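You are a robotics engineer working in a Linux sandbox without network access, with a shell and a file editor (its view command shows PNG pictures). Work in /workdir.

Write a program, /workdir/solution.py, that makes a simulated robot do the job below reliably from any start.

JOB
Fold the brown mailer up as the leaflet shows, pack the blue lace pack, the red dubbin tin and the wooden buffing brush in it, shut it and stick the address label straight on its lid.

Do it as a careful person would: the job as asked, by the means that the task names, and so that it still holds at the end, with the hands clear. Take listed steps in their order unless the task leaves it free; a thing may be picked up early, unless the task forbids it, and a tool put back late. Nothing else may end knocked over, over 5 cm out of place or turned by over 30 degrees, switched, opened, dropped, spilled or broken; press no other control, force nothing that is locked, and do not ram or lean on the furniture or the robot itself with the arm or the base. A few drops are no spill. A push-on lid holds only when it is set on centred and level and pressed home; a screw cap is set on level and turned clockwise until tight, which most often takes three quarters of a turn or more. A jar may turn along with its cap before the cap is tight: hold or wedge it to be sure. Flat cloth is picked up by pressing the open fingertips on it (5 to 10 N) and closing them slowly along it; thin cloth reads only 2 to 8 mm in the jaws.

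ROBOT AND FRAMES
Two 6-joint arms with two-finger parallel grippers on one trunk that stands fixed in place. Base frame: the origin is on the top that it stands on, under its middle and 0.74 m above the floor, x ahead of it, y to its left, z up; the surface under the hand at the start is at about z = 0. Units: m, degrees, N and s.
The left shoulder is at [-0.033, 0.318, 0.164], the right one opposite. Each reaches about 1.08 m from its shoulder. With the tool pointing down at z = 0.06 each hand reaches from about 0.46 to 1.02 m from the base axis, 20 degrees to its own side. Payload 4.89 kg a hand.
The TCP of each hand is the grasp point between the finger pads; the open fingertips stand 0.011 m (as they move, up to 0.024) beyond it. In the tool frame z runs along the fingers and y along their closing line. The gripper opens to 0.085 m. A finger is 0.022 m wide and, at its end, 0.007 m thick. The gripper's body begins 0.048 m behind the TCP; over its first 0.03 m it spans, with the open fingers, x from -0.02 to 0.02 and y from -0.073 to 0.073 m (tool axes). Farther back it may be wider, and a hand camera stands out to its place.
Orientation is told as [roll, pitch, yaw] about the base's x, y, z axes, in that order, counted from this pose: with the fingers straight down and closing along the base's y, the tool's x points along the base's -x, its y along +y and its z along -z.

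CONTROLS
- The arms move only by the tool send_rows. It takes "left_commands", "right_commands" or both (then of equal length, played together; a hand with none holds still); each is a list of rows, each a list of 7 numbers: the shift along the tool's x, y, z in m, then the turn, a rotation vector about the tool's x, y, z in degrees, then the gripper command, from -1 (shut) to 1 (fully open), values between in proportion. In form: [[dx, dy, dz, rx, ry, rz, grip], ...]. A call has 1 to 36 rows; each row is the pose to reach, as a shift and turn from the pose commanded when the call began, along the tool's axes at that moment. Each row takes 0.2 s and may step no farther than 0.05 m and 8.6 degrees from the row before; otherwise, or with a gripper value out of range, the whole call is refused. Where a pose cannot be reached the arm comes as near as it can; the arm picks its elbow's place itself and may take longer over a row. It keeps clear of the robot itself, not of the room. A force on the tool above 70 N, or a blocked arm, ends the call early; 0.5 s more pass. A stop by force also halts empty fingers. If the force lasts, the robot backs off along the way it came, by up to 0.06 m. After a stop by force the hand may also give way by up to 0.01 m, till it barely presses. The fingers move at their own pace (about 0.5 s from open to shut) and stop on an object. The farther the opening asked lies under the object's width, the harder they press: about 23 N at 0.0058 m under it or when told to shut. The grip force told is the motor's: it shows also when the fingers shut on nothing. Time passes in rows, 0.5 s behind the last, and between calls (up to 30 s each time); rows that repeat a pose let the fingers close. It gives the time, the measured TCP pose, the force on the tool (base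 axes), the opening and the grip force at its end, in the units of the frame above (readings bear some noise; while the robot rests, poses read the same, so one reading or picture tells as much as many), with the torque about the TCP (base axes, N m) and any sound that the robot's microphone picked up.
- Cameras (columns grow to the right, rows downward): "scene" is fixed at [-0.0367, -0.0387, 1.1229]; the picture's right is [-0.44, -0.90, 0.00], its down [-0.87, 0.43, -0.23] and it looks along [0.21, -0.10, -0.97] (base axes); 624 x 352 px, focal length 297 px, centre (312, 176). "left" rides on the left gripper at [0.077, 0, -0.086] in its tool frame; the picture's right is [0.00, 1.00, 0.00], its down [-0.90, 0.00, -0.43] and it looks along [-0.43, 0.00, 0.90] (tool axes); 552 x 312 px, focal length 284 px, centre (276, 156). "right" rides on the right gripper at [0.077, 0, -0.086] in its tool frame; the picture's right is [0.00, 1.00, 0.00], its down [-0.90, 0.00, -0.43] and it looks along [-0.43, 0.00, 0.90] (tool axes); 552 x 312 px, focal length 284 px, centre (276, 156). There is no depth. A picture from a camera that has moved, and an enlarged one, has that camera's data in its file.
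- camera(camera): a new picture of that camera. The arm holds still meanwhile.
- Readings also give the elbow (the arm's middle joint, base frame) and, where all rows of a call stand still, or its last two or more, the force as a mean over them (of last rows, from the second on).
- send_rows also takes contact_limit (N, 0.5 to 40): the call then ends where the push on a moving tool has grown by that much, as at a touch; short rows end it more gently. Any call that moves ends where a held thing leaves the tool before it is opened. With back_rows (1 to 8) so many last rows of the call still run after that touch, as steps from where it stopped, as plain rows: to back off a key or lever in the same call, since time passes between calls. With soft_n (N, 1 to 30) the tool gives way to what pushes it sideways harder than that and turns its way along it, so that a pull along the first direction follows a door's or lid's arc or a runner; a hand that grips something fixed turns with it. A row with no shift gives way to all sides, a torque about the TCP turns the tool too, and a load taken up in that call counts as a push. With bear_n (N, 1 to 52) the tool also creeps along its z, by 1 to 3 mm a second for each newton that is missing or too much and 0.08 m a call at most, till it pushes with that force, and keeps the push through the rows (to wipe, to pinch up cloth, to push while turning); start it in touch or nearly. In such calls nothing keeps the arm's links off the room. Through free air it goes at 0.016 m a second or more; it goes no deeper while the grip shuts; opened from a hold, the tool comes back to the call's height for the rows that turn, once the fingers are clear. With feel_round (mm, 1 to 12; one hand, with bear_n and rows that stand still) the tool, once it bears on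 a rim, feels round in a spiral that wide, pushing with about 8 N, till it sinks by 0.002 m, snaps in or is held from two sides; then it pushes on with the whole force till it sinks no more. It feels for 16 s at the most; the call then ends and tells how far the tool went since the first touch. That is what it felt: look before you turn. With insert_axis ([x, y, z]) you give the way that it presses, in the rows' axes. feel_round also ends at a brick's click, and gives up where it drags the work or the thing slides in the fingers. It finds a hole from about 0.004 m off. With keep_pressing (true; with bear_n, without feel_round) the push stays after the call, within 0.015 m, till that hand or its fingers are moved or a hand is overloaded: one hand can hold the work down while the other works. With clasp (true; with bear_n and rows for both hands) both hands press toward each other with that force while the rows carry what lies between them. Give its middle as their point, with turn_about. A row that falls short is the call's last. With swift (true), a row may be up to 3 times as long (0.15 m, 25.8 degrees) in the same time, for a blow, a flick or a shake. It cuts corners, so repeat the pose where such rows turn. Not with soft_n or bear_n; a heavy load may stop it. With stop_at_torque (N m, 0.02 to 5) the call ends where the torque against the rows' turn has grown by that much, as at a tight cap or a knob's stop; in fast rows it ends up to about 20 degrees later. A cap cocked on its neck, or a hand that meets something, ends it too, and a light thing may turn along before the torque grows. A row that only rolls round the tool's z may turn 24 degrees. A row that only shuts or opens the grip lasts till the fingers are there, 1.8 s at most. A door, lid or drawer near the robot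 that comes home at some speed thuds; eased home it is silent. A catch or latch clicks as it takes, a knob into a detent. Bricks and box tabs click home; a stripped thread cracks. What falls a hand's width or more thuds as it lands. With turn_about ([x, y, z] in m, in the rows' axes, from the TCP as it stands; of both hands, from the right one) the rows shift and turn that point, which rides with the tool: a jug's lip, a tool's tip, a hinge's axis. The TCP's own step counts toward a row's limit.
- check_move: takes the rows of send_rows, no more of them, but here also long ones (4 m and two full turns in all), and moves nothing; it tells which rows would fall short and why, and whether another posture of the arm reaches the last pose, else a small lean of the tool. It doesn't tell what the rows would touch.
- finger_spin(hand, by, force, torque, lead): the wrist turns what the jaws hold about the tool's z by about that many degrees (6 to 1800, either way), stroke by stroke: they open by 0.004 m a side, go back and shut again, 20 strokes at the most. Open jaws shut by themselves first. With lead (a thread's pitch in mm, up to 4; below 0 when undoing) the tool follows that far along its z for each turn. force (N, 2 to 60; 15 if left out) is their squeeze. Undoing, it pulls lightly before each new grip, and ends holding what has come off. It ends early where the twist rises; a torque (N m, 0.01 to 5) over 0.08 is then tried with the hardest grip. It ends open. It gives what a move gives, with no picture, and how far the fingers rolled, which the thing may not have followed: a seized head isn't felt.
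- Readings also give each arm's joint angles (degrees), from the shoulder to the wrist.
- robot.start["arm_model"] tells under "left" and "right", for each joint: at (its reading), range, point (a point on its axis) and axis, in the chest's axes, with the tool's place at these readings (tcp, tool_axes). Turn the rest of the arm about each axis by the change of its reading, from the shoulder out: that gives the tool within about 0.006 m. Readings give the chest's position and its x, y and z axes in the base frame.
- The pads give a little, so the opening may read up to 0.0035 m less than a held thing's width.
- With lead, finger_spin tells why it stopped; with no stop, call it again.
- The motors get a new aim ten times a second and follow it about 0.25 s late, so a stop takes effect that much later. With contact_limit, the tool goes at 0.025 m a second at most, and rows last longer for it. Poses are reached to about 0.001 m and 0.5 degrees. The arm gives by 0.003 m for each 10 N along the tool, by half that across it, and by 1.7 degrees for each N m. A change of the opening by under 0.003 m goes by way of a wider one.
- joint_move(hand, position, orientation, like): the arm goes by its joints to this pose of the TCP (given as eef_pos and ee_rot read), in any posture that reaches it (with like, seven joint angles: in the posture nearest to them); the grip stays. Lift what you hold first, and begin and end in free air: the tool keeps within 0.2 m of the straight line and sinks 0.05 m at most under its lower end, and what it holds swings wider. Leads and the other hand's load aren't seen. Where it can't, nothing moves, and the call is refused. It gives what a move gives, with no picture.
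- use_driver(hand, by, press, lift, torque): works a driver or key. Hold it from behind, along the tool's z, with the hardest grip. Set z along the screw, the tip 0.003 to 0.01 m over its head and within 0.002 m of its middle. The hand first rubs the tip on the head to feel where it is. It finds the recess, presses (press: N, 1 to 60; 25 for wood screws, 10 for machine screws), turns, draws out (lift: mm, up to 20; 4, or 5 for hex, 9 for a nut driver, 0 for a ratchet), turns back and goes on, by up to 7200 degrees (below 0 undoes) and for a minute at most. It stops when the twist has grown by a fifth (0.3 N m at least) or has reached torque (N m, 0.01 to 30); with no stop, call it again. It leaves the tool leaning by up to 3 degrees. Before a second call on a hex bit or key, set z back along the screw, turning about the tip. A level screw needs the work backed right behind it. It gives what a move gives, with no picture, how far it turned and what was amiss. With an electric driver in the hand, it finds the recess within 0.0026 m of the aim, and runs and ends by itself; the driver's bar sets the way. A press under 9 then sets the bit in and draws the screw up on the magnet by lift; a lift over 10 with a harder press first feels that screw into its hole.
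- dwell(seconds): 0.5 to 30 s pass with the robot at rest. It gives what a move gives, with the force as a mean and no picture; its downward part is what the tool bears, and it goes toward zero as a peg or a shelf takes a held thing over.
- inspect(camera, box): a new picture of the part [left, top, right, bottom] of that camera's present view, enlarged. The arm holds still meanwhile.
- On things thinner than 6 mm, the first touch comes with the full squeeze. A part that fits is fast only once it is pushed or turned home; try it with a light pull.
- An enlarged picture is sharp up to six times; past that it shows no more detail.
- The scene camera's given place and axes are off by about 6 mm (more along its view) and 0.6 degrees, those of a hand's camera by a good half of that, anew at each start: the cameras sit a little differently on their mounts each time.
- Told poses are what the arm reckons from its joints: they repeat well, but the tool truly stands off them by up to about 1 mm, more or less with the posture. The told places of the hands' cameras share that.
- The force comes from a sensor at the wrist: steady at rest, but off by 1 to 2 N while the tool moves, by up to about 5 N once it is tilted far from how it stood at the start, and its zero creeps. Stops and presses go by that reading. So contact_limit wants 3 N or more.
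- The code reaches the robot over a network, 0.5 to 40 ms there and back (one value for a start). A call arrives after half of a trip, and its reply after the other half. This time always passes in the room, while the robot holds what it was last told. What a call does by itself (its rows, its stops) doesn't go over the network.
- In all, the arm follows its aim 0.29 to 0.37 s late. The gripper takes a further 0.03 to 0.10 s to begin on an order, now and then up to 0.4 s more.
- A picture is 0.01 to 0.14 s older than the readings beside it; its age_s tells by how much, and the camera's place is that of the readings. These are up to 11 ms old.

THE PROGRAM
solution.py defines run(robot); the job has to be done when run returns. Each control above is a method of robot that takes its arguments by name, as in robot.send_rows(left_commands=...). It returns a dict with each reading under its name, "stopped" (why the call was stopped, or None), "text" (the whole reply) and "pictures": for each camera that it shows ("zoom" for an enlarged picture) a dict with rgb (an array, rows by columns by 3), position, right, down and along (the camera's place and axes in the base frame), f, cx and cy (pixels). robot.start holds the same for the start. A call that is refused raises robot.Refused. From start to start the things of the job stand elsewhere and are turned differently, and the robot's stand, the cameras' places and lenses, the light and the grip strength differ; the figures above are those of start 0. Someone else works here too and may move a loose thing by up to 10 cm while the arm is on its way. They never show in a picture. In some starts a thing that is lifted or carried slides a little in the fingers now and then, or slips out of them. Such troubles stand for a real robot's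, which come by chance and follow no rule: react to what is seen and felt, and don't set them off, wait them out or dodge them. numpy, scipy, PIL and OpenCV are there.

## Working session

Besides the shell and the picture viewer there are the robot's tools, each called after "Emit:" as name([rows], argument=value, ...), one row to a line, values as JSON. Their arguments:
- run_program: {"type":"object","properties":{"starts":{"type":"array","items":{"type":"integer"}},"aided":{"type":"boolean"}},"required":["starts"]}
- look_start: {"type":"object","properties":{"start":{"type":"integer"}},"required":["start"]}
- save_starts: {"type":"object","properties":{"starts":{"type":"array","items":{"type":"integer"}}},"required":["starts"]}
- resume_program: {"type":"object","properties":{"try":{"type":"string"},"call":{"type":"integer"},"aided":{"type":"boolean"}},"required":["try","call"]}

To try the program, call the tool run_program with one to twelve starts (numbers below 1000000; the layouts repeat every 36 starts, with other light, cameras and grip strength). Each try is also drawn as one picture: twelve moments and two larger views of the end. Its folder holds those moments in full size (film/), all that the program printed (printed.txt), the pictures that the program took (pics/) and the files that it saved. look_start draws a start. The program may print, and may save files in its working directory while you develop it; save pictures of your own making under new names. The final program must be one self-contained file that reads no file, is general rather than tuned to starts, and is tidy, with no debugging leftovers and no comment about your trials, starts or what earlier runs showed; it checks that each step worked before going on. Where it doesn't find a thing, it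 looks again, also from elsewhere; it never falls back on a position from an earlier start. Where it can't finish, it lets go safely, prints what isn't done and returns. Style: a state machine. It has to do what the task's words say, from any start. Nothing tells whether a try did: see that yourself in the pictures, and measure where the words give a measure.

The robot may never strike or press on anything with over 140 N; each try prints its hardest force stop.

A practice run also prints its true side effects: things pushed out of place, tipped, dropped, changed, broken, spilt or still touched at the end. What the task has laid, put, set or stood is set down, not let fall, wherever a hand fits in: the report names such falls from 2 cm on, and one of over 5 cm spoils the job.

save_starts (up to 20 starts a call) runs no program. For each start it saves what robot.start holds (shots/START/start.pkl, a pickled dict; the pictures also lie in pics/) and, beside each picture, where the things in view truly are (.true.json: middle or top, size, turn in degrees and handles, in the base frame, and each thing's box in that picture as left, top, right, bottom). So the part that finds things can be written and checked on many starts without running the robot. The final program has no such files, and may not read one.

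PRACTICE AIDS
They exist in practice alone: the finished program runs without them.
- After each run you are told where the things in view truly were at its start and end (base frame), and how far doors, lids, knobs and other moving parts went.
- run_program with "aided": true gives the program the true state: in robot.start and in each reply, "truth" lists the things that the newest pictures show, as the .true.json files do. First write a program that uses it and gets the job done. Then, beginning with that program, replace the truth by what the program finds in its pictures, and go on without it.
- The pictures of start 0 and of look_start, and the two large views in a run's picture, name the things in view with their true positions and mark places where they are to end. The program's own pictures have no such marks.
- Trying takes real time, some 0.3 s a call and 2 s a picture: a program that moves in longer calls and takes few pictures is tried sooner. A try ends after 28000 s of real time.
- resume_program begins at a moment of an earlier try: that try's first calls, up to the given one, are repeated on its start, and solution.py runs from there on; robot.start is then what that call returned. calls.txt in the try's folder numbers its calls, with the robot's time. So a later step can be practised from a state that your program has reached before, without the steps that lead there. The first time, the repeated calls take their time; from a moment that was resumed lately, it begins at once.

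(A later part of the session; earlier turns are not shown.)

Emit:
run_program(starts=[0,1,2,3,4,7,8,9,18,21,22,23], aided=true)

```text
start 0: the program ran to its end; ended at 404 s after 179 calls; force stops 0; side effects: none; picture: runs/081_start0/film.png
truly, at the start (base frame, m): brown mailer middle [0.133, -0.193, 0.002], turned -74.0 degrees; blue lace pack middle [0.301, -0.579, 0.018], turned -65.0 degrees; brown mailer inside top [0.137, -0.192, 0.003], turned -74.0 degrees; red dubbin tin middle [0.382, -0.539, 0.018], turned -69.0 degrees; wooden buffing brush middle [0.458, -0.491, 0.019], turned -58.0 degrees; address label middle [0.124, 0.176, 0.075], turned -111.0 degrees; brown mailer tuck flap middle [0.407, -0.115, 0.002], turned to -0.0 degrees (shut 90.0, open 0.0); mailer leaflet middle [0.588, -0.175, 0.133], turned -88.0 degrees; brown mailer lid middle [0.319, -0.14, 0.002], turned to -0.0 degrees (shut 90.0, open 0.0); brown mailer left lid wing middle [0.285, -0.024, 0.002], turned to 0.0 degrees (shut 90.0, open 0.0); brown mailer back wall middle [0.227, -0.167, 0.002], turned to -0.0 degrees (shut 90.0, open 0.0); brown mailer left back ear middle [0.19, -0.045, 0.002], turned to 0.0 degrees (shut 90.0, open 0.0); brown mailer right lid wing middle [0.352, -0.256, 0.002], turned to 0.0 degrees (shut 90.0, open 0.0); brown mailer right back ear middle [0.26, -0.289, 0.002], turned to 0.0 degrees (shut 90.0, open 0.0); label feeder middle [0.158, 0.163, 0.038], turned -111.0 degrees; brown mailer left outer wall middle [0.094, -0.057, 0.002], turned to -0.0 degrees (shut 90.0, open 0.0)
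truly, at the end (base frame, m): brown mailer middle [0.138, -0.246, 0.002], turned -49.0 degrees; blue lace pack middle [0.301, -0.579, 0.018], turned -65.0 degrees; brown mailer inside top [0.141, -0.243, 0.003], turned -49.0 degrees; red dubbin tin middle [0.382, -0.539, 0.018], turned -69.0 degrees; wooden buffing brush middle [0.458, -0.491, 0.019], turned -58.0 degrees; address label middle [0.124, 0.176, 0.075], turned -111.0 degrees; brown mailer tuck flap middle [0.355, -0.06, 0.002], turned to 0.1 degrees (shut 90.0, open 0.0); brown mailer lid middle [0.285, -0.12, 0.002], turned to -0.0 degrees (shut 90.0, open 0.0); brown mailer right lid wing middle [0.363, -0.212, 0.002], turned to 0.1 degrees (shut 90.0, open 0.0); brown mailer left lid wing middle [0.206, -0.029, 0.002], turned to 0.1 degrees (shut 90.0, open 0.0); mailer leaflet middle [0.588, -0.175, 0.133], turned -88.0 degrees; brown mailer back wall middle [0.212, -0.182, 0.002], turned to 0.0 degrees (shut 90.0, open 0.0); brown mailer right back ear middle [0.293, -0.279, 0.002], turned to 0.1 degrees (shut 90.0, open 0.0); brown mailer left back ear middle [0.129, -0.087, 0.002], turned to 0.2 degrees (shut 90.0, open 0.0); label feeder middle [0.158, 0.163, 0.038], turned -111.0 degrees; brown mailer left inner wall middle [-0.008, -0.075, 0.002], turned to 0.0 degrees (shut 90.0, open 0.0)
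truly, parts that move: brown mailer tuck flap turns from 90 (shut) to 0 (open) degrees: -0 at the start, -0 to 0.2 on the way, 0.1 at the end; brown mailer lid turns from 90 (shut) to 0 (open) degrees: -0 at the start, -0 to -0 on the way, -0 at the end; brown mailer left lid wing turns from 90 (shut) to 0 (open) degrees: 0 at the start, 0 to 0.1 on the way, 0.1 at the end; brown mailer back wall turns from 90 (shut) to 0 (open) degrees: -0 at the start, -0 to -0 on the way, 0 at the end; brown mailer left back ear turns from 90 (shut) to 0 (open) degrees: 0 at the start, 0 to 0.2 on the way, 0.2 at the end; brown mailer right lid wing turns from 90 (shut) to 0 (open) degrees: 0 at the start, 0 to 0.2 on the way, 0.1 at the end; brown mailer right back ear turns from 90 (shut) to 0 (open) degrees: 0 at the start, 0 to 0.1 on the way, 0.1 at the end; brown mailer left outer wall turns from 90 (shut) to 0 (open) degrees: -0 at the start, -0 to 0.1 on the way, 0 at the end
front_wall: the arm stopped: row 1 (row 1: the arm would meet the robot's body; short by 0.001 m and 5.0 degrees)
verify: the step 'front wall' did not work
front_wall: the arm stopped: row 1 (row 1: the arm would meet the robot's body; short by 0.001 m and 5.0 degrees)
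verify: the step 'front wall' did not work
drag: the arm stopped: row 1 (row 1: the arm would meet the robot's body; short by 0.02 m and 0.0 degrees)
drag: the fingers do not bear where they should
Not done: fold up the left side; fold up the right side; pack the lace pack; pack the dubbin tin; pack the buffing brush; shut the mailer; stick the label on; press the label down
t404 calls 179 pics 70 cpu 322

start 1: the program ran to its end; ended at 780 s after 456 calls; force stops 0; side effects: none; picture: runs/081_start1/film.png
truly, at the start (base frame, m): brown mailer middle [0.246, 0.246, 0.002], turned 89.0 degrees; blue lace pack middle [0.102, 0.734, 0.018], turned -110.0 degrees; brown mailer inside top [0.242, 0.246, 0.003], turned 89.0 degrees; red dubbin tin middle [0.187, 0.704, 0.018], turned -114.0 degrees; wooden buffing brush middle [0.275, 0.684, 0.019], turned -103.0 degrees; address label middle [0.214, -0.086, 0.075], turned 124.0 degrees; brown mailer left front ear middle [0.34, 0.118, 0.002], turned to -0.0 degrees (shut 90.0, open 0.0); brown mailer left inner wall middle [0.242, 0.021, 0.002], turned to 0.0 degrees (shut 90.0, open 0.0); goods board middle [0.188, 0.709, 0.005], turned -106.0 degrees; brown mailer left wall top middle [0.243, 0.062, 0.002], turned to 0.0 degrees (shut 90.0, open 0.0); brown mailer left outer wall middle [0.244, 0.104, 0.002], turned to -0.0 degrees (shut 90.0, open 0.0); brown mailer front wall middle [0.344, 0.244, 0.002], turned to 0.0 degrees (shut 90.0, open 0.0); label feeder middle [0.184, -0.106, 0.038], turned 124.0 degrees; brown mailer left back ear middle [0.148, 0.121, 0.002], turned to 0.0 degrees (shut 90.0, open 0.0); brown mailer right front ear middle [0.345, 0.371, 0.002], turned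 to -0.0 degrees (shut 90.0, open 0.0); brown mailer right inner wall middle [0.25, 0.471, 0.002], turned to 0.0 degrees (shut 90.0, open 0.0)
truly, at the end (base frame, m): address label middle [0.325, 0.16, 0.078], turned 25.0 degrees; brown mailer lid middle [0.31, 0.15, 0.076], turned to 91.3 degrees (shut 90.0, open 0.0); brown mailer right wall top middle [0.402, 0.191, 0.079], turned to 78.8 degrees (shut 90.0, open 0.0); brown mailer left wall top middle [0.219, 0.108, 0.079], turned to 87.0 degrees (shut 90.0, open 0.0); brown mailer back wall middle [0.286, 0.202, 0.04], turned to 91.0 degrees (shut 90.0, open 0.0); brown mailer right lid wing middle [0.394, 0.189, 0.047], turned to 89.7 degrees (shut 90.0, open 0.0); brown mailer tuck flap middle [0.334, 0.098, 0.039], turned to 88.4 degrees (shut 90.0, open 0.0); brown mailer front wall middle [0.335, 0.095, 0.04], turned to 89.2 degrees (shut 90.0, open 0.0); brown mailer right inner wall middle [0.398, 0.189, 0.042], turned to 100.6 degrees (shut 90.0, open 0.0); brown mailer right outer wall middle [0.405, 0.192, 0.04], turned to 89.7 degrees (shut 90.0, open 0.0); brown mailer left lid wing middle [0.226, 0.113, 0.047], turned to 89.9 degrees (shut 90.0, open 0.0); brown mailer left inner wall middle [0.223, 0.109, 0.041], turned to 92.5 degrees (shut 90.0, open 0.0); brown mailer left outer wall middle [0.216, 0.106, 0.04], turned to 89.7 degrees (shut 90.0, open 0.0); label feeder middle [0.184, -0.106, 0.038], turned 124.0 degrees
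truly, parts that move: brown mailer left front ear turns from 90 (shut) to 0 (open) degrees: -0 at the start, -27.5 to 90 on the way, 89.5 at the end; brown mailer left inner wall turns from 90 (shut) to 0 (open) degrees: 0 at the start, 0 to 110.6 on the way, 92.5 at the end; brown mailer left wall top turns from 90 (shut) to 0 (open) degrees: 0 at the start, 0 to 88.3 on the way, 87 at the end; brown mailer left outer wall turns from 90 (shut) to 0 (open) degrees: -0 at the start, -0 to 90.3 on the way, 89.7 at the end; brown mailer front wall turns from 90 (shut) to 0 (open) degrees: 0 at the start, 0 to 146.7 on the way, 89.2 at the end; brown mailer left back ear turns from 90 (shut) to 0 (open) degrees: 0 at the start, -44.8 to 89.6 on the way, 89.5 at the end; brown mailer right front ear turns from 90 (shut) to 0 (open) degrees: -0 at the start, -27.5 to 90 on the way, 89.5 at the end; brown mailer right inner wall turns from 90 (shut) to 0 (open) degrees: 0 at the start, 0 to 110.9 on the way, 100.6 at the end
verify: the step 'lift lid' did not work
pick: the fingers did not shut on the dubbin tin
verify: the step 'pack' did not work
The parcel is packed, shut and labelled.
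t780 calls 456 pics 158 cpu 106

start 2: the program ran to its end; ended at 505 s after 278 calls; force stops 3, the hardest at 82 N; side effects: none; picture: runs/081_start2/film.png
truly, at the start (base frame, m): brown mailer middle [0.262, 0.283, 0.002], turned 99.0 degrees; brown mailer inside top [0.258, 0.283, 0.003], turned 99.0 degrees; red dubbin tin middle [0.103, 0.708, 0.018], turned -82.0 degrees; wooden buffing brush middle [0.188, 0.738, 0.019], turned -71.0 degrees; address label middle [0.191, -0.104, 0.075], turned 98.0 degrees; brown mailer left inner wall middle [0.298, 0.061, 0.002], turned to 0.0 degrees (shut 90.0, open 0.0); brown mailer left wall top middle [0.291, 0.102, 0.002], turned to 0.0 degrees (shut 90.0, open 0.0); brown mailer left front ear middle [0.377, 0.174, 0.002], turned to -0.0 degrees (shut 90.0, open 0.0); brown mailer left outer wall middle [0.285, 0.143, 0.002], turned to -0.0 degrees (shut 90.0, open 0.0); goods board middle [0.102, 0.713, 0.005], turned -74.0 degrees; brown mailer left back ear middle [0.187, 0.143, 0.002], turned to 0.0 degrees (shut 90.0, open 0.0); label feeder middle [0.154, -0.109, 0.038], turned 98.0 degrees; brown mailer front wall middle [0.358, 0.299, 0.002], turned to 0.0 degrees (shut 90.0, open 0.0); brown mailer right inner wall middle [0.227, 0.506, 0.002], turned to 0.0 degrees (shut 90.0, open 0.0); brown mailer left lid wing middle [0.091, 0.134, 0.002], turned to 0.0 degrees (shut 90.0, open 0.0); brown mailer back wall middle [0.166, 0.268, 0.002], turned to -0.0 degrees (shut 90.0, open 0.0)
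truly, at the end (base frame, m): brown mailer middle [0.309, 0.077, 0.008], turned -141.0 degrees; blue lace pack middle [0.015, 0.688, 0.018], turned -78.0 degrees; brown mailer inside top [0.311, 0.074, 0.009], turned -141.0 degrees; wooden buffing brush middle [0.188, 0.738, 0.019], turned -71.0 degrees; address label middle [0.183, -0.107, 0.075], turned 100.0 degrees; brown mailer right wall top middle [0.237, 0.007, 0.085], turned to 80.1 degrees (shut 90.0, open 0.0); brown mailer right front ear middle [0.212, 0.037, 0.051], turned to 89.5 degrees (shut 90.0, open 0.0); brown mailer front wall middle [0.273, 0.12, 0.053], turned to 87.0 degrees (shut 90.0, open 0.0); brown mailer right inner wall middle [0.237, 0.013, 0.048], turned to 99.3 degrees (shut 90.0, open 0.0); brown mailer right outer wall middle [0.231, 0.008, 0.047], turned to 89.7 degrees (shut 90.0, open 0.0); brown mailer right back ear middle [0.257, -0.018, 0.044], turned to 89.9 degrees (shut 90.0, open 0.0); brown mailer right lid wing middle [0.274, -0.072, 0.131], turned to 0.8 degrees (shut 90.0, open 0.0); brown mailer lid middle [0.368, 0.004, 0.131], turned to -4.2 degrees (shut 90.0, open 0.0); brown mailer back wall middle [0.351, 0.024, 0.039], turned to 83.0 degrees (shut 90.0, open 0.0); brown mailer left front ear middle [0.368, 0.163, 0.05], turned to 88.4 degrees (shut 90.0, open 0.0); brown mailer tuck flap middle [0.387, -0.019, 0.218], turned to -1.2 degrees (shut 90.0, open 0.0)
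truly, parts that move: brown mailer left inner wall turns from 90 (shut) to 0 (open) degrees: 0 at the start, -44.7 to 100.9 on the way, -19.7 at the end; brown mailer left wall top turns from 90 (shut) to 0 (open) degrees: 0 at the start, 0 to 162.1 on the way, 64.4 at the end; brown mailer left front ear turns from 90 (shut) to 0 (open) degrees: -0 at the start, -27.9 to 90 on the way, 88.4 at the end; brown mailer left outer wall turns from 90 (shut) to 0 (open) degrees: -0 at the start, -66.5 to 90.3 on the way, -13.3 at the end; brown mailer left back ear turns from 90 (shut) to 0 (open) degrees: 0 at the start, -56.2 to 89.5 on the way, 84.1 at the end; brown mailer front wall turns from 90 (shut) to 0 (open) degrees: 0 at the start, 0 to 147 on the way, 87 at the end; brown mailer right inner wall turns from 90 (shut) to 0 (open) degrees: 0 at the start, 0 to 111.1 on the way, 99.3 at the end; brown mailer left lid wing turns from 90 (shut) to 0 (open) degrees: 0 at the start, 0 to 1.2 on the way, 0.2 at the end
side: the arm stopped: stopped in row 3 (left hand): the force on the tool passed its limit at 70 N (the readings are from after the stop); the commanded pose is now the measured one
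verify: the step 'side' did not work
side: the arm stopped: stopped in row 7 (left hand): the force on the tool passed its limit at 80 N (the readings are from after the stop); the commanded pose is now the measured one
verify: the step 'side' did not work
side: the arm stopped: stopped in row 7 (left hand): the force on the tool passed its limit at 82 N (the readings are from after the stop); the commanded pose is now the measured one
verify: the step 'side' did not work
Not done: fold up the left side; pack the lace pack; pack the dubbin tin; pack the buffing brush; shut the mailer; stick the label on; press the label down
t504 calls 278 pics 97 cpu 77

start 3: the program ran to its end; ended at 834 s after 470 calls; force stops 0; side effects: none; picture: runs/081_start3/film.png
truly, at the start (base frame, m): brown mailer middle [0.214, 0.37, 0.002], turned 104.0 degrees; blue lace pack middle [0.145, 0.87, 0.018], turned 130.0 degrees; brown mailer inside top [0.21, 0.369, 0.003], turned 104.0 degrees; red dubbin tin middle [0.077, 0.811, 0.018], turned 126.0 degrees; wooden buffing brush middle [0.016, 0.744, 0.019], turned 137.0 degrees; address label middle [0.2, -0.017, 0.075], turned 71.0 degrees; goods board middle [0.08, 0.807, 0.005], turned 134.0 degrees; brown mailer right inner wall middle [0.161, 0.588, 0.002], turned to 0.0 degrees (shut 90.0, open 0.0); brown mailer right wall top middle [0.171, 0.548, 0.002], turned to 0.0 degrees (shut 90.0, open 0.0); brown mailer right outer wall middle [0.18, 0.508, 0.002], turned to -0.0 degrees (shut 90.0, open 0.0); brown mailer left inner wall middle [0.266, 0.151, 0.002], turned to 0.0 degrees (shut 90.0, open 0.0); brown mailer right front ear middle [0.278, 0.515, 0.002], turned to -0.0 degrees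 (shut 90.0, open 0.0); label feeder middle [0.165, -0.005, 0.038], turned 71.0 degrees; brown mailer left wall top middle [0.257, 0.191, 0.002], turned to 0.0 degrees (shut 90.0, open 0.0); brown mailer right back ear middle [0.091, 0.47, 0.002], turned to 0.0 degrees (shut 90.0, open 0.0); brown mailer left front ear middle [0.337, 0.269, 0.002], turned to -0.0 degrees (shut 90.0, open 0.0)
truly, at the end (base frame, m): address label middle [0.31, 0.169, 0.078], turned -89.0 degrees; brown mailer lid middle [0.303, 0.181, 0.076], turned to 92.4 degrees (shut 90.0, open 0.0); brown mailer right wall top middle [0.303, 0.081, 0.079], turned to 82.9 degrees (shut 90.0, open 0.0); brown mailer left wall top middle [0.299, 0.281, 0.079], turned to 88.8 degrees (shut 90.0, open 0.0); brown mailer back wall middle [0.36, 0.182, 0.04], turned to 89.9 degrees (shut 90.0, open 0.0); brown mailer right lid wing middle [0.306, 0.089, 0.047], turned to 89.8 degrees (shut 90.0, open 0.0); brown mailer tuck flap middle [0.245, 0.179, 0.039], turned to 87.1 degrees (shut 90.0, open 0.0); brown mailer front wall middle [0.241, 0.179, 0.04], turned to 87.9 degrees (shut 90.0, open 0.0); brown mailer right inner wall middle [0.303, 0.084, 0.041], turned to 96.5 degrees (shut 90.0, open 0.0); brown mailer right outer wall middle [0.303, 0.077, 0.04], turned to 89.7 degrees (shut 90.0, open 0.0); brown mailer left lid wing middle [0.302, 0.273, 0.047], turned to 89.7 degrees (shut 90.0, open 0.0); brown mailer left inner wall middle [0.299, 0.277, 0.041], turned to 90.7 degrees (shut 90.0, open 0.0); brown mailer left outer wall middle [0.299, 0.284, 0.04], turned to 89.6 degrees (shut 90.0, open 0.0); label feeder middle [0.164, -0.005, 0.038], turned 72.0 degrees
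truly, parts that move: brown mailer right inner wall turns from 90 (shut) to 0 (open) degrees: 0 at the start, 0 to 111 on the way, 96.5 at the end; brown mailer right wall top turns from 90 (shut) to 0 (open) degrees: 0 at the start, 0 to 84.7 on the way, 82.9 at the end; brown mailer right outer wall turns from 90 (shut) to 0 (open) degrees: -0 at the start, -0.1 to 90.3 on the way, 89.7 at the end; brown mailer left inner wall turns from 90 (shut) to 0 (open) degrees: 0 at the start, 0 to 97.8 on the way, 90.7 at the end; brown mailer right front ear turns from 90 (shut) to 0 (open) degrees: -0 at the start, -27.9 to 90 on the way, 89.5 at the end; brown mailer left wall top turns from 90 (shut) to 0 (open) degrees: 0 at the start, -0.1 to 90.5 on the way, 88.8 at the end; brown mailer right back ear turns from 90 (shut) to 0 (open) degrees: 0 at the start, -54.4 to 90 on the way, 89.5 at the end; brown mailer left front ear turns from 90 (shut) to 0 (open) degrees: -0 at the start, -27.9 to 89.6 on the way, 89.5 at the end
The parcel is packed, shut and labelled.
t834 calls 470 pics 163 cpu 111

start 4: the program ran to its end; ended at 979 s after 518 calls; force stops 1, the hardest at 70 N; side effects: none; picture: runs/081_start4/film.png
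truly, at the start (base frame, m): brown mailer middle [0.084, -0.196, 0.002], turned -66.0 degrees; blue lace pack middle [0.255, -0.765, 0.018], turned -12.0 degrees; brown mailer inside top [0.087, -0.194, 0.003], turned -66.0 degrees; red dubbin tin middle [0.273, -0.677, 0.018], turned -16.0 degrees; wooden buffing brush middle [0.281, -0.587, 0.019], turned -5.0 degrees; address label middle [0.053, 0.153, 0.075], turned -108.0 degrees; mailer leaflet middle [0.516, -0.223, 0.133], turned -83.0 degrees; brown mailer tuck flap middle [0.344, -0.078, 0.002], turned to -0.0 degrees (shut 90.0, open 0.0); brown mailer lid middle [0.26, -0.116, 0.002], turned to -0.0 degrees (shut 90.0, open 0.0); brown mailer right lid wing middle [0.309, -0.227, 0.002], turned to 0.0 degrees (shut 90.0, open 0.0); brown mailer left lid wing middle [0.21, -0.006, 0.002], turned to 0.0 degrees (shut 90.0, open 0.0); brown mailer back wall middle [0.173, -0.156, 0.002], turned to -0.0 degrees (shut 90.0, open 0.0); goods board middle [0.268, -0.676, 0.005], turned -8.0 degrees; brown mailer right back ear middle [0.223, -0.271, 0.002], turned to 0.0 degrees (shut 90.0, open 0.0); brown mailer left back ear middle [0.119, -0.041, 0.002], turned to 0.0 degrees (shut 90.0, open 0.0)
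truly, at the end (base frame, m): address label middle [0.317, 0.081, 0.078], turned -94.0 degrees; brown mailer lid middle [0.313, 0.096, 0.076], turned to 91.9 degrees (shut 90.0, open 0.0); brown mailer right wall top middle [0.307, -0.004, 0.079], turned to 87.9 degrees (shut 90.0, open 0.0); brown mailer left wall top middle [0.318, 0.196, 0.079], turned to 77.2 degrees (shut 90.0, open 0.0); brown mailer back wall middle [0.371, 0.093, 0.04], turned to 90.4 degrees (shut 90.0, open 0.0); brown mailer right lid wing middle [0.31, 0.004, 0.047], turned to 89.7 degrees (shut 90.0, open 0.0); brown mailer tuck flap middle [0.256, 0.099, 0.039], turned to 87.7 degrees (shut 90.0, open 0.0); brown mailer front wall middle [0.253, 0.099, 0.04], turned to 89.2 degrees (shut 90.0, open 0.0); brown mailer right inner wall middle [0.307, 0.0, 0.041], turned to 91.5 degrees (shut 90.0, open 0.0); brown mailer right outer wall middle [0.307, -0.007, 0.04], turned to 89.7 degrees (shut 90.0, open 0.0); brown mailer left lid wing middle [0.32, 0.188, 0.047], turned to 89.5 degrees (shut 90.0, open 0.0); brown mailer left inner wall middle [0.318, 0.192, 0.042], turned to 102.1 degrees (shut 90.0, open 0.0); brown mailer left outer wall middle [0.318, 0.199, 0.04], turned to 89.8 degrees (shut 90.0, open 0.0); label feeder middle [0.088, 0.143, 0.038], turned -109.0 degrees; mailer leaflet middle [0.516, -0.223, 0.133], turned -83.0 degrees
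truly, parts that move: brown mailer tuck flap turns from 90 (shut) to 0 (open) degrees: -0 at the start, -11.9 to 112.2 on the way, 87.7 at the end; brown mailer lid turns from 90 (shut) to 0 (open) degrees: -0 at the start, -8.7 to 91.9 on the way, 91.9 at the end; brown mailer right lid wing turns from 90 (shut) to 0 (open) degrees: 0 at the start, 0 to 155.4 on the way, 89.7 at the end; brown mailer left lid wing turns from 90 (shut) to 0 (open) degrees: 0 at the start, -0.1 to 155.4 on the way, 89.5 at the end; brown mailer back wall turns from 90 (shut) to 0 (open) degrees: -0 at the start, -0 to 154 on the way, 90.4 at the end; brown mailer right back ear turns from 90 (shut) to 0 (open) degrees: 0 at the start, -49.1 to 89.6 on the way, 89.5 at the end; brown mailer left back ear turns from 90 (shut) to 0 (open) degrees: 0 at the start, -20.6 to 90 on the way, 89.6 at the end; brown mailer left outer wall turns from 90 (shut) to 0 (open) degrees: -0 at the start, -0 to 90.3 on the way, 89.8 at the end
drag: the arm stopped: stopped in row 7 (right hand): the force on the tool passed its limit at 70 N (the readings are from after the stop); the commanded pose is now the measured one
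The parcel is packed, shut and labelled.
t979 calls 518 pics 185 cpu 191

start 7: the program crashed; ended at 82 s after 34 calls; force stops 0; side effects: none; picture: runs/081_start7/film.png
truly, at the start (base frame, m): brown mailer middle [0.21, 0.321, 0.002], turned 77.0 degrees; blue lace pack middle [0.144, 0.82, 0.018], turned 150.0 degrees; brown mailer inside top [0.206, 0.322, 0.003], turned 77.0 degrees; red dubbin tin middle [0.1, 0.741, 0.018], turned 146.0 degrees; wooden buffing brush middle [0.064, 0.658, 0.019], turned 157.0 degrees; address label middle [0.198, -0.07, 0.075], turned 78.0 degrees; goods board middle [0.104, 0.739, 0.005], turned 154.0 degrees; brown mailer right inner wall middle [0.262, 0.54, 0.002], turned to 0.0 degrees (shut 90.0, open 0.0); brown mailer right wall top middle [0.252, 0.5, 0.002], turned to 0.0 degrees (shut 90.0, open 0.0); brown mailer left front ear middle [0.274, 0.176, 0.002], turned to -0.0 degrees (shut 90.0, open 0.0); label feeder middle [0.162, -0.063, 0.038], turned 78.0 degrees; brown mailer right outer wall middle [0.243, 0.459, 0.002], turned to -0.0 degrees (shut 90.0, open 0.0); brown mailer left inner wall middle [0.158, 0.102, 0.002], turned to 0.0 degrees (shut 90.0, open 0.0); brown mailer left wall top middle [0.167, 0.142, 0.002], turned to 0.0 degrees (shut 90.0, open 0.0); brown mailer left outer wall middle [0.177, 0.183, 0.002], turned to -0.0 degrees (shut 90.0, open 0.0); brown mailer front wall middle [0.304, 0.298, 0.002], turned to 0.0 degrees (shut 90.0, open 0.0)
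truly, at the end (base frame, m): brown mailer middle [0.21, 0.321, 0.002], turned 77.0 degrees; blue lace pack middle [0.144, 0.82, 0.018], turned 150.0 degrees; brown mailer inside top [0.206, 0.322, 0.003], turned 77.0 degrees; red dubbin tin middle [0.1, 0.741, 0.018], turned 146.0 degrees; wooden buffing brush middle [0.064, 0.658, 0.019], turned 157.0 degrees; address label middle [0.198, -0.07, 0.075], turned 78.0 degrees; brown mailer front wall middle [0.304, 0.298, 0.002], turned to 0.0 degrees (shut 90.0, open 0.0); brown mailer right front ear middle [0.333, 0.422, 0.002], turned to -0.0 degrees (shut 90.0, open 0.0); brown mailer right outer wall middle [0.243, 0.459, 0.002], turned to -0.0 degrees (shut 90.0, open 0.0); brown mailer back wall middle [0.115, 0.343, 0.002], turned to -0.0 degrees (shut 90.0, open 0.0); brown mailer left front ear middle [0.274, 0.176, 0.002], turned to -0.0 degrees (shut 90.0, open 0.0); brown mailer right wall top middle [0.252, 0.5, 0.002], turned to 0.0 degrees (shut 90.0, open 0.0); brown mailer left outer wall middle [0.177, 0.183, 0.002], turned to -0.0 degrees (shut 90.0, open 0.0); brown mailer right back ear middle [0.146, 0.466, 0.002], turned to 0.0 degrees (shut 90.0, open 0.0); brown mailer left back ear middle [0.087, 0.22, 0.002], turned to 0.0 degrees (shut 90.0, open 0.0); brown mailer left wall top middle [0.167, 0.142, 0.002], turned to 0.0 degrees (shut 90.0, open 0.0)
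truly, parts that move: brown mailer right inner wall turns from 90 (shut) to 0 (open) degrees: 0 at the start, 0 to 0 on the way, 0 at the end; brown mailer right wall top turns from 90 (shut) to 0 (open) degrees: 0 at the start, 0 to 0 on the way, 0 at the end; brown mailer left front ear turns from 90 (shut) to 0 (open) degrees: -0 at the start, -0 to -0 on the way, -0 at the end; brown mailer right outer wall turns from 90 (shut) to 0 (open) degrees: -0 at the start, -0 to -0 on the way, -0 at the end; brown mailer left inner wall turns from 90 (shut) to 0 (open) degrees: 0 at the start, 0 to 0 on the way, 0 at the end; brown mailer left wall top turns from 90 (shut) to 0 (open) degrees: 0 at the start, 0 to 0 on the way, 0 at the end; brown mailer left outer wall turns from 90 (shut) to 0 (open) degrees: -0 at the start, -0 to -0 on the way, -0 at the end; brown mailer front wall turns from 90 (shut) to 0 (open) degrees: 0 at the start, 0 to 0 on the way, 0 at the end
survey: the arm stopped: row 13 (row 13: the arm would meet the other arm; short by 0.037 m and 4.0 degrees)
Traceback (most recent call last):
  File "solution.py", line 2652, in run
    j.run()
    ~~~~~^^
  File "solution.py", line 2159, in run
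    state = state()
  File "solution.py", line 2607, in wrapper
    return state()
  File "solution.py", line 2222, in survey
    self.eyes.survey()
    ~~~~~~~~~~~~~~~~^^
  File "solution.py", line 1940, in survey
    self.find_bounds(views, taken)
    ~~~~~~~~~~~~~~~~^^^^^^^^^^^^^^
  File "solution.py", line 1969, in find_bounds
    lens.balance([view for view in views if view.lens is lens])
    ~~~~~~~~~~~~^^^^^^^^^^^^^^^^^^^^^^^^^^^^^^^^^^^^^^^^^^^^^^^
  File "solution.py", line 1529, in balance
    logs = np.vstack([sample(view.logs, view.pixels(points)[0][None])[0][view.sees(points)] for view in views])
ValueError: need at least one array to concatenate

start 8: the program ran to its end; ended at 949 s after 540 calls; force stops 1, the hardest at 92 N; side effects: none; picture: runs/081_start8/film.png
truly, at the start (base frame, m): brown mailer middle [0.122, 0.24, 0.002], turned -171.0 degrees; brown mailer inside top [0.122, 0.236, 0.003], turned -171.0 degrees; address label middle [0.123, -0.152, 0.075], turned 88.0 degrees; brown mailer left lid wing middle [0.272, 0.069, 0.002], turned to 0.0 degrees (shut 90.0, open 0.0); brown mailer left back ear middle [0.262, 0.165, 0.002], turned to 0.0 degrees (shut 90.0, open 0.0); goods board middle [0.088, 0.718, 0.005], turned -160.0 degrees; brown mailer left inner wall middle [0.344, 0.276, 0.002], turned to 0.0 degrees (shut 90.0, open 0.0); brown mailer left wall top middle [0.303, 0.269, 0.002], turned to -0.0 degrees (shut 90.0, open 0.0); brown mailer left outer wall middle [0.262, 0.263, 0.002], turned to -0.0 degrees (shut 90.0, open 0.0); brown mailer tuck flap middle [0.167, -0.042, 0.002], turned to -0.0 degrees (shut 90.0, open 0.0); brown mailer lid middle [0.152, 0.049, 0.002], turned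 to -0.0 degrees (shut 90.0, open 0.0); brown mailer back wall middle [0.137, 0.144, 0.002], turned to -0.0 degrees (shut 90.0, open 0.0)
truly, at the end (base frame, m): address label middle [0.292, 0.087, 0.078], turned -3.0 degrees; brown mailer lid middle [0.278, 0.086, 0.076], turned to 91.3 degrees (shut 90.0, open 0.0); brown mailer right wall top middle [0.378, 0.081, 0.079], turned to 81.1 degrees (shut 90.0, open 0.0); brown mailer left wall top middle [0.178, 0.09, 0.079], turned to 88.5 degrees (shut 90.0, open 0.0); brown mailer back wall middle [0.28, 0.144, 0.04], turned to 91.0 degrees (shut 90.0, open 0.0); brown mailer right lid wing middle [0.37, 0.084, 0.047], turned to 89.5 degrees (shut 90.0, open 0.0); brown mailer tuck flap middle [0.276, 0.029, 0.039], turned to 88.2 degrees (shut 90.0, open 0.0); brown mailer front wall middle [0.275, 0.023, 0.04], turned to 84.0 degrees (shut 90.0, open 0.0); brown mailer right inner wall middle [0.374, 0.082, 0.042], turned to 98.3 degrees (shut 90.0, open 0.0); brown mailer right outer wall middle [0.381, 0.081, 0.04], turned to 89.7 degrees (shut 90.0, open 0.0); brown mailer left lid wing middle [0.186, 0.091, 0.047], turned to 89.6 degrees (shut 90.0, open 0.0); brown mailer right front ear middle [0.376, 0.045, 0.041], turned to 89.5 degrees (shut 90.0, open 0.0); brown mailer left inner wall middle [0.182, 0.09, 0.041], turned to 90.9 degrees (shut 90.0, open 0.0); brown mailer left outer wall middle [0.174, 0.09, 0.04], turned to 89.7 degrees (shut 90.0, open 0.0); label feeder middle [0.086, -0.151, 0.038], turned 88.0 degrees
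truly, parts that move: brown mailer left lid wing turns from 90 (shut) to 0 (open) degrees: 0 at the start, 0 to 155.3 on the way, 89.6 at the end; brown mailer left back ear turns from 90 (shut) to 0 (open) degrees: 0 at the start, -49.4 to 90 on the way, 89.5 at the end; brown mailer left inner wall turns from 90 (shut) to 0 (open) degrees: 0 at the start, 0 to 109.1 on the way, 90.9 at the end; brown mailer left wall top turns from 90 (shut) to 0 (open) degrees: -0 at the start, -0.2 to 89.1 on the way, 88.5 at the end; brown mailer left outer wall turns from 90 (shut) to 0 (open) degrees: -0 at the start, -1.2 to 90.3 on the way, 89.7 at the end; brown mailer tuck flap turns from 90 (shut) to 0 (open) degrees: -0 at the start, -0 to 118.1 on the way, 88.2 at the end; brown mailer lid turns from 90 (shut) to 0 (open) degrees: -0 at the start, -4.9 to 91.3 on the way, 91.3 at the end; brown mailer back wall turns from 90 (shut) to 0 (open) degrees: -0 at the start, -0.2 to 154.3 on the way, 91 at the end
side: the arm stopped: stopped in row 12 (left hand): the force on the tool passed its limit at 92 N (the readings are from after the stop); the commanded pose is now the measured one
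verify: the step 'side' did not work
The parcel is packed, shut and labelled.
t948 calls 540 pics 191 cpu 130

start 9: the program ran to its end; ended at 763 s after 428 calls; force stops 0; side effects: none; picture: runs/081_start9/film.png
truly, at the start (base frame, m): brown mailer middle [0.118, 0.269, 0.002], turned -2.0 degrees; blue lace pack middle [0.144, 0.687, 0.018], turned -61.0 degrees; brown mailer inside top [0.118, 0.273, 0.003], turned -2.0 degrees; red dubbin tin middle [0.223, 0.731, 0.018], turned -65.0 degrees; wooden buffing brush middle [0.296, 0.784, 0.019], turned -54.0 degrees; address label middle [0.167, -0.042, 0.075], turned 96.0 degrees; goods board middle [0.22, 0.736, 0.005], turned -57.0 degrees; brown mailer right front ear middle [0.24, 0.169, 0.002], turned to -0.0 degrees (shut 90.0, open 0.0); brown mailer right inner wall middle [0.342, 0.261, 0.002], turned to 0.0 degrees (shut 90.0, open 0.0); brown mailer right wall top middle [0.301, 0.262, 0.002], turned to 0.0 degrees (shut 90.0, open 0.0); label feeder middle [0.13, -0.046, 0.038], turned 96.0 degrees; brown mailer right outer wall middle [0.259, 0.264, 0.002], turned to -0.0 degrees (shut 90.0, open 0.0)
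truly, at the end (base frame, m): address label middle [0.331, 0.135, 0.078], turned -89.0 degrees; brown mailer lid middle [0.328, 0.149, 0.076], turned to 94.8 degrees (shut 90.0, open 0.0); brown mailer right wall top middle [0.323, 0.049, 0.079], turned to 77.2 degrees (shut 90.0, open 0.0); brown mailer left wall top middle [0.323, 0.249, 0.079], turned to 87.5 degrees (shut 90.0, open 0.0); brown mailer back wall middle [0.384, 0.149, 0.04], turned to 87.5 degrees (shut 90.0, open 0.0); brown mailer right lid wing middle [0.33, 0.057, 0.047], turned to 89.6 degrees (shut 90.0, open 0.0); brown mailer front wall middle [0.263, 0.149, 0.04], turned to 89.2 degrees (shut 90.0, open 0.0); brown mailer right inner wall middle [0.323, 0.053, 0.042], turned to 102.2 degrees (shut 90.0, open 0.0); brown mailer right outer wall middle [0.323, 0.046, 0.04], turned to 89.8 degrees (shut 90.0, open 0.0); brown mailer right back ear middle [0.357, 0.049, 0.04], turned to 89.5 degrees (shut 90.0, open 0.0); brown mailer left lid wing middle [0.329, 0.241, 0.047], turned to 89.3 degrees (shut 90.0, open 0.0); brown mailer left inner wall middle [0.323, 0.245, 0.041], turned to 91.9 degrees (shut 90.0, open 0.0); brown mailer left outer wall middle [0.322, 0.253, 0.04], turned to 89.6 degrees (shut 90.0, open 0.0); brown mailer left back ear middle [0.357, 0.249, 0.04], turned to 89.5 degrees (shut 90.0, open 0.0); label feeder middle [0.13, -0.046, 0.038], turned 96.0 degrees
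truly, parts that move: brown mailer right front ear turns from 90 (shut) to 0 (open) degrees: -0 at the start, -28.8 to 90 on the way, 89.5 at the end; brown mailer right inner wall turns from 90 (shut) to 0 (open) degrees: 0 at the start, 0 to 119.4 on the way, 102.2 at the end; brown mailer right wall top turns from 90 (shut) to 0 (open) degrees: 0 at the start, 0 to 78.1 on the way, 77.2 at the end; brown mailer right outer wall turns from 90 (shut) to 0 (open) degrees: -0 at the start, -0.4 to 90.3 on the way, 89.8 at the end; brown mailer right back ear turns from 90 (shut) to 0 (open) degrees: 0 at the start, -51.8 to 90 on the way, 89.5 at the end; brown mailer right lid wing turns from 90 (shut) to 0 (open) degrees: 0 at the start, 0 to 155.2 on the way, 89.6 at the end; brown mailer front wall turns from 90 (shut) to 0 (open) degrees: 0 at the start, 0 to 147.6 on the way, 89.2 at the end; brown mailer back wall turns from 90 (shut) to 0 (open) degrees: -0 at the start, -0.1 to 154.9 on the way, 87.5 at the end
The parcel is packed, shut and labelled.
t763 calls 428 pics 150 cpu 94

start 18: the program ran to its end; ended at 253 s after 122 calls; force stops 0; side effects: kit box is still touched; kit box front is still touched; kit box right front ear is still touched; picture: runs/081_start18/film.png
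truly, at the start (base frame, m): brown mailer middle [0.11, -0.203, 0.002], turned -119.0 degrees; blue lace pack middle [0.047, -0.714, 0.018], turned -58.0 degrees; brown mailer inside top [0.114, -0.205, 0.003], turned -119.0 degrees; red dubbin tin middle [0.123, -0.666, 0.018], turned -62.0 degrees; address label middle [0.035, 0.141, 0.075], turned -74.0 degrees; mailer leaflet middle [0.532, -0.223, 0.133], turned -91.0 degrees; brown mailer left lid wing middle [0.338, -0.19, 0.002], turned to 0.0 degrees (shut 90.0, open 0.0); brown mailer left back ear middle [0.256, -0.138, 0.002], turned to 0.0 degrees (shut 90.0, open 0.0); brown mailer left inner wall middle [0.219, -0.005, 0.002], turned to 0.0 degrees (shut 90.0, open 0.0); brown mailer left wall top middle [0.199, -0.042, 0.002], turned to 0.0 degrees (shut 90.0, open 0.0); brown mailer left outer wall middle [0.179, -0.078, 0.002], turned to -0.0 degrees (shut 90.0, open 0.0); brown mailer lid middle [0.28, -0.296, 0.002], turned to -0.0 degrees (shut 90.0, open 0.0); brown mailer tuck flap middle [0.361, -0.34, 0.002], turned to -0.0 degrees (shut 90.0, open 0.0)
truly, at the end (base frame, m): brown mailer middle [0.004, -0.187, 0.002], turned -68.0 degrees; blue lace pack middle [0.047, -0.714, 0.018], turned -58.0 degrees; brown mailer inside top [0.008, -0.185, 0.003], turned -68.0 degrees; wooden buffing brush middle [0.193, -0.609, 0.019], turned -51.0 degrees; address label middle [0.035, 0.141, 0.075], turned -74.0 degrees; brown mailer front wall middle [-0.035, -0.203, 0.036], turned to 115.9 degrees (shut 90.0, open 0.0); brown mailer left front ear middle [-0.083, -0.085, 0.035], turned to 0.1 degrees (shut 90.0, open 0.0); brown mailer back wall middle [0.095, -0.151, 0.002], turned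 to 0.0 degrees (shut 90.0, open 0.0); brown mailer right outer wall middle [0.056, -0.319, 0.002], turned to 0.0 degrees (shut 90.0, open 0.0); brown mailer right back ear middle [0.14, -0.269, 0.002], turned to 0.1 degrees (shut 90.0, open 0.0); brown mailer right front ear middle [-0.003, -0.321, 0.042], turned to -34.7 degrees (shut 90.0, open 0.0); brown mailer left outer wall middle [-0.049, -0.055, 0.002], turned to 0.0 degrees (shut 90.0, open 0.0); brown mailer left wall top middle [-0.064, -0.016, 0.002], turned to -0.0 degrees (shut 90.0, open 0.0); brown mailer lid middle [0.184, -0.115, 0.002], turned to -0.0 degrees (shut 90.0, open 0.0); brown mailer left back ear middle [0.046, -0.034, 0.002], turned to 0.0 degrees (shut 90.0, open 0.0); brown mailer right lid wing middle [0.228, -0.228, 0.002], turned to 0.1 degrees (shut 90.0, open 0.0)
truly, parts that move: brown mailer left lid wing turns from 90 (shut) to 0 (open) degrees: 0 at the start, 0 to 0.1 on the way, 0.1 at the end; brown mailer left back ear turns from 90 (shut) to 0 (open) degrees: 0 at the start, 0 to 0 on the way, 0 at the end; brown mailer left inner wall turns from 90 (shut) to 0 (open) degrees: 0 at the start, 0 to 0 on the way, 0 at the end; brown mailer left wall top turns from 90 (shut) to 0 (open) degrees: 0 at the start, 0 to 0 on the way, -0 at the end; brown mailer left outer wall turns from 90 (shut) to 0 (open) degrees: -0 at the start, -0 to 0.1 on the way, 0 at the end; brown mailer lid turns from 90 (shut) to 0 (open) degrees: -0 at the start, -0 to -0 on the way, -0 at the end; brown mailer tuck flap turns from 90 (shut) to 0 (open) degrees: -0 at the start, -0 to -0 on the way, 0 at the end; brown mailer left front ear turns from 90 (shut) to 0 (open) degrees: -0 at the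 start, -0 to 0.1 on the way, 0.1 at the end
front_wall: the arm stopped: row 1 (row 1: the arm would meet the other arm; short by 0.013 m and 0.0 degrees)
recover: the arm stopped: row 1 (row 1: the arm would meet the other arm; short by 0.023 m and 0.0 degrees)
recover: the arm stopped: row 1 (row 1: the arm would meet the other arm; short by 0.011 m and 0.0 degrees)
recover: the arm stopped: row 1 (row 1: the arm would meet the other arm; short by 0.011 m and 0.0 degrees)
recover: the arm stopped: row 1 (row 1: the arm would meet the other arm; short by 0.011 m and 0.0 degrees)
recover: the arm stopped: row 1 (row 1: the arm would meet the other arm; short by 0.011 m and 0.0 degrees)
recover: the arm stopped: row 1 (row 1: the arm would meet the other arm; short by 0.011 m and 0.0 degrees)
recover: the arm stopped: row 1 (row 1: the arm would meet the other arm; short by 0.011 m and 0.0 degrees)
recover: the arm stopped: row 1 (row 1: the arm would meet the other arm; short by 0.011 m and 0.0 degrees)
recover: the arm stopped: row 1 (row 1: the arm would meet the other arm; short by 0.011 m and 0.0 degrees)
recover: the arm stopped: row 1 (row 1: the arm would meet the other arm; short by 0.011 m and 0.0 degrees)
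recover: the arm stopped: row 1 (row 1: the arm would meet the other arm; short by 0.011 m and 0.0 degrees)
recover: the arm stopped: row 1 (row 1: the arm would meet the other arm; short by 0.011 m and 0.0 degrees)
recover: the arm stopped: row 1 (row 1: the arm would meet the other arm; short by 0.011 m and 0.0 degrees)
recover: the arm stopped: row 1 (row 1: the arm would meet the other arm; short by 0.011 m and 0.0 degrees)
recover: the arm stopped: row 1 (row 1: the arm would meet the other arm; short by 0.011 m and 0.0 degrees)
recover: the arm stopped: row 1 (row 1: the arm would meet the other arm; short by 0.011 m and 0.0 degrees)
recover: the arm stopped: row 1 (row 1: the arm would meet the other arm; short by 0.011 m and 0.0 degrees)
Not done: fold up the left side; fold up the right side; pack the lace pack; pack the dubbin tin; pack the buffing brush; shut the mailer; stick the label on; press the label down
t252 calls 122 pics 37 cpu 101

start 21: the program crashed; ended at 57 s after 23 calls; force stops 0; side effects: none; picture: runs/081_start21/film.png
truly, at the start (base frame, m): brown mailer middle [0.076, -0.171, 0.002], turned -90.0 degrees; blue lace pack middle [0.335, -0.612, 0.018], turned 10.0 degrees; brown mailer inside top [0.08, -0.171, 0.003], turned -90.0 degrees; red dubbin tin middle [0.318, -0.524, 0.018], turned 6.0 degrees; wooden buffing brush middle [0.29, -0.438, 0.019], turned 17.0 degrees; address label middle [0.102, 0.181, 0.075], turned -90.0 degrees; mailer leaflet middle [0.585, -0.158, 0.133], turned -93.0 degrees; brown mailer tuck flap middle [0.362, -0.17, 0.002], turned to -0.0 degrees (shut 90.0, open 0.0); brown mailer left lid wing middle [0.269, -0.05, 0.002], turned to 0.0 degrees (shut 90.0, open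 0.0); brown mailer lid middle [0.269, -0.17, 0.002], turned to -0.0 degrees (shut 90.0, open 0.0); goods board middle [0.313, -0.525, 0.005], turned 14.0 degrees
truly, at the end (base frame, m): brown mailer middle [0.076, -0.171, 0.002], turned -90.0 degrees; brown mailer inside top [0.08, -0.171, 0.003], turned -90.0 degrees; wooden buffing brush middle [0.29, -0.438, 0.019], turned 17.0 degrees; address label middle [0.102, 0.181, 0.075], turned -90.0 degrees; brown mailer back wall middle [0.174, -0.171, 0.002], turned to -0.0 degrees (shut 90.0, open 0.0); brown mailer lid middle [0.269, -0.17, 0.002], turned to -0.0 degrees (shut 90.0, open 0.0); brown mailer left back ear middle [0.172, -0.044, 0.002], turned to 0.0 degrees (shut 90.0, open 0.0); brown mailer right back ear middle [0.172, -0.297, 0.002], turned to 0.0 degrees (shut 90.0, open 0.0); brown mailer front wall middle [-0.021, -0.171, 0.002], turned to 0.0 degrees (shut 90.0, open 0.0); brown mailer left lid wing middle [0.269, -0.05, 0.002], turned to 0.0 degrees (shut 90.0, open 0.0); brown mailer left front ear middle [-0.02, -0.044, 0.002], turned to -0.0 degrees (shut 90.0, open 0.0); brown mailer left outer wall middle [0.076, -0.029, 0.002], turned to -0.0 degrees (shut 90.0, open 0.0); brown mailer right lid wing middle [0.269, -0.291, 0.002], turned to 0.0 degrees (shut 90.0, open 0.0); brown mailer right outer wall middle [0.076, -0.313, 0.002], turned to -0.0 degrees (shut 90.0, open 0.0); brown mailer left wall top middle [0.076, 0.013, 0.002], turned to 0.0 degrees (shut 90.0, open 0.0); brown mailer tuck flap middle [0.362, -0.17, 0.002], turned to -0.0 degrees (shut 90.0, open 0.0)
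truly, parts that move: brown mailer tuck flap turns from 90 (shut) to 0 (open) degrees: -0 at the start, -0 to -0 on the way, -0 at the end; brown mailer left lid wing turns from 90 (shut) to 0 (open) degrees: 0 at the start, 0 to 0 on the way, 0 at the end; brown mailer lid turns from 90 (shut) to 0 (open) degrees: -0 at the start, -0 to -0 on the way, -0 at the end; brown mailer left front ear turns from 90 (shut) to 0 (open) degrees: -0 at the start, -0 to -0 on the way, -0 at the end; brown mailer left inner wall turns from 90 (shut) to 0 (open) degrees: 0 at the start, 0 to 0 on the way, 0 at the end; brown mailer left wall top turns from 90 (shut) to 0 (open) degrees: 0 at the start, 0 to 0 on the way, 0 at the end; brown mailer left outer wall turns from 90 (shut) to 0 (open) degrees: -0 at the start, -0 to -0 on the way, -0 at the end; brown mailer front wall turns from 90 (shut) to 0 (open) degrees: 0 at the start, 0 to 0 on the way, 0 at the end
survey: the arm stopped: row 26 (row 26: the arm would meet the other arm; short by 0.037 m and 3.0 degrees)
Traceback (most recent call last):
  File "solution.py", line 2652, in run
    j.run()
    ~~~~~^^
  File "solution.py", line 2159, in run
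    state = state()
  File "solution.py", line 2607, in wrapper
    return state()
  File "solution.py", line 2222, in survey
    self.eyes.survey()
    ~~~~~~~~~~~~~~~~^^
  File "solution.py", line 1940, in survey
    self.find_bounds(views, taken)
    ~~~~~~~~~~~~~~~~^^^^^^^^^^^^^^
  File "solution.py", line 1969, in find_bounds
    lens.balance([view for view in views if view.lens is lens])
    ~~~~~~~~~~~~^^^^^^^^^^^^^^^^^^^^^^^^^^^^^^^^^^^^^^^^^^^^^^^
  File "solution.py", line 1529, in balance
    logs = np.vstack([sample(view.logs, view.pixels(points)[0][None])[0][view.sees(points)] for view in views])
ValueError: need at least one array to concatenate

start 22: the program ran to its end; ended at 996 s after 515 calls; force stops 0; side effects: none; picture: runs/081_start22/film.png
truly, at the start (base frame, m): brown mailer middle [0.102, -0.204, 0.002], turned -113.0 degrees; blue lace pack middle [0.255, -0.612, 0.018], turned 91.0 degrees; brown mailer inside top [0.106, -0.205, 0.003], turned -113.0 degrees; wooden buffing brush middle [0.076, -0.627, 0.019], turned 98.0 degrees; address label middle [0.066, 0.147, 0.075], turned -89.0 degrees; mailer leaflet middle [0.545, -0.202, 0.133], turned -92.0 degrees; brown mailer left lid wing middle [0.327, -0.168, 0.002], turned to 0.0 degrees (shut 90.0, open 0.0); brown mailer left back ear middle [0.24, -0.125, 0.002], turned to 0.0 degrees (shut 90.0, open 0.0); brown mailer tuck flap middle [0.365, -0.315, 0.002], turned to -0.0 degrees (shut 90.0, open 0.0); brown mailer lid middle [0.28, -0.279, 0.002], turned to -0.0 degrees (shut 90.0, open 0.0); goods board middle [0.165, -0.619, 0.005], turned 95.0 degrees; brown mailer left inner wall middle [0.19, 0.004, 0.002], turned to 0.0 degrees (shut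 90.0, open 0.0); brown mailer left wall top middle [0.174, -0.034, 0.002], turned to 0.0 degrees (shut 90.0, open 0.0); brown mailer left outer wall middle [0.158, -0.073, 0.002], turned to -0.0 degrees (shut 90.0, open 0.0); brown mailer back wall middle [0.192, -0.242, 0.002], turned to -0.0 degrees (shut 90.0, open 0.0)
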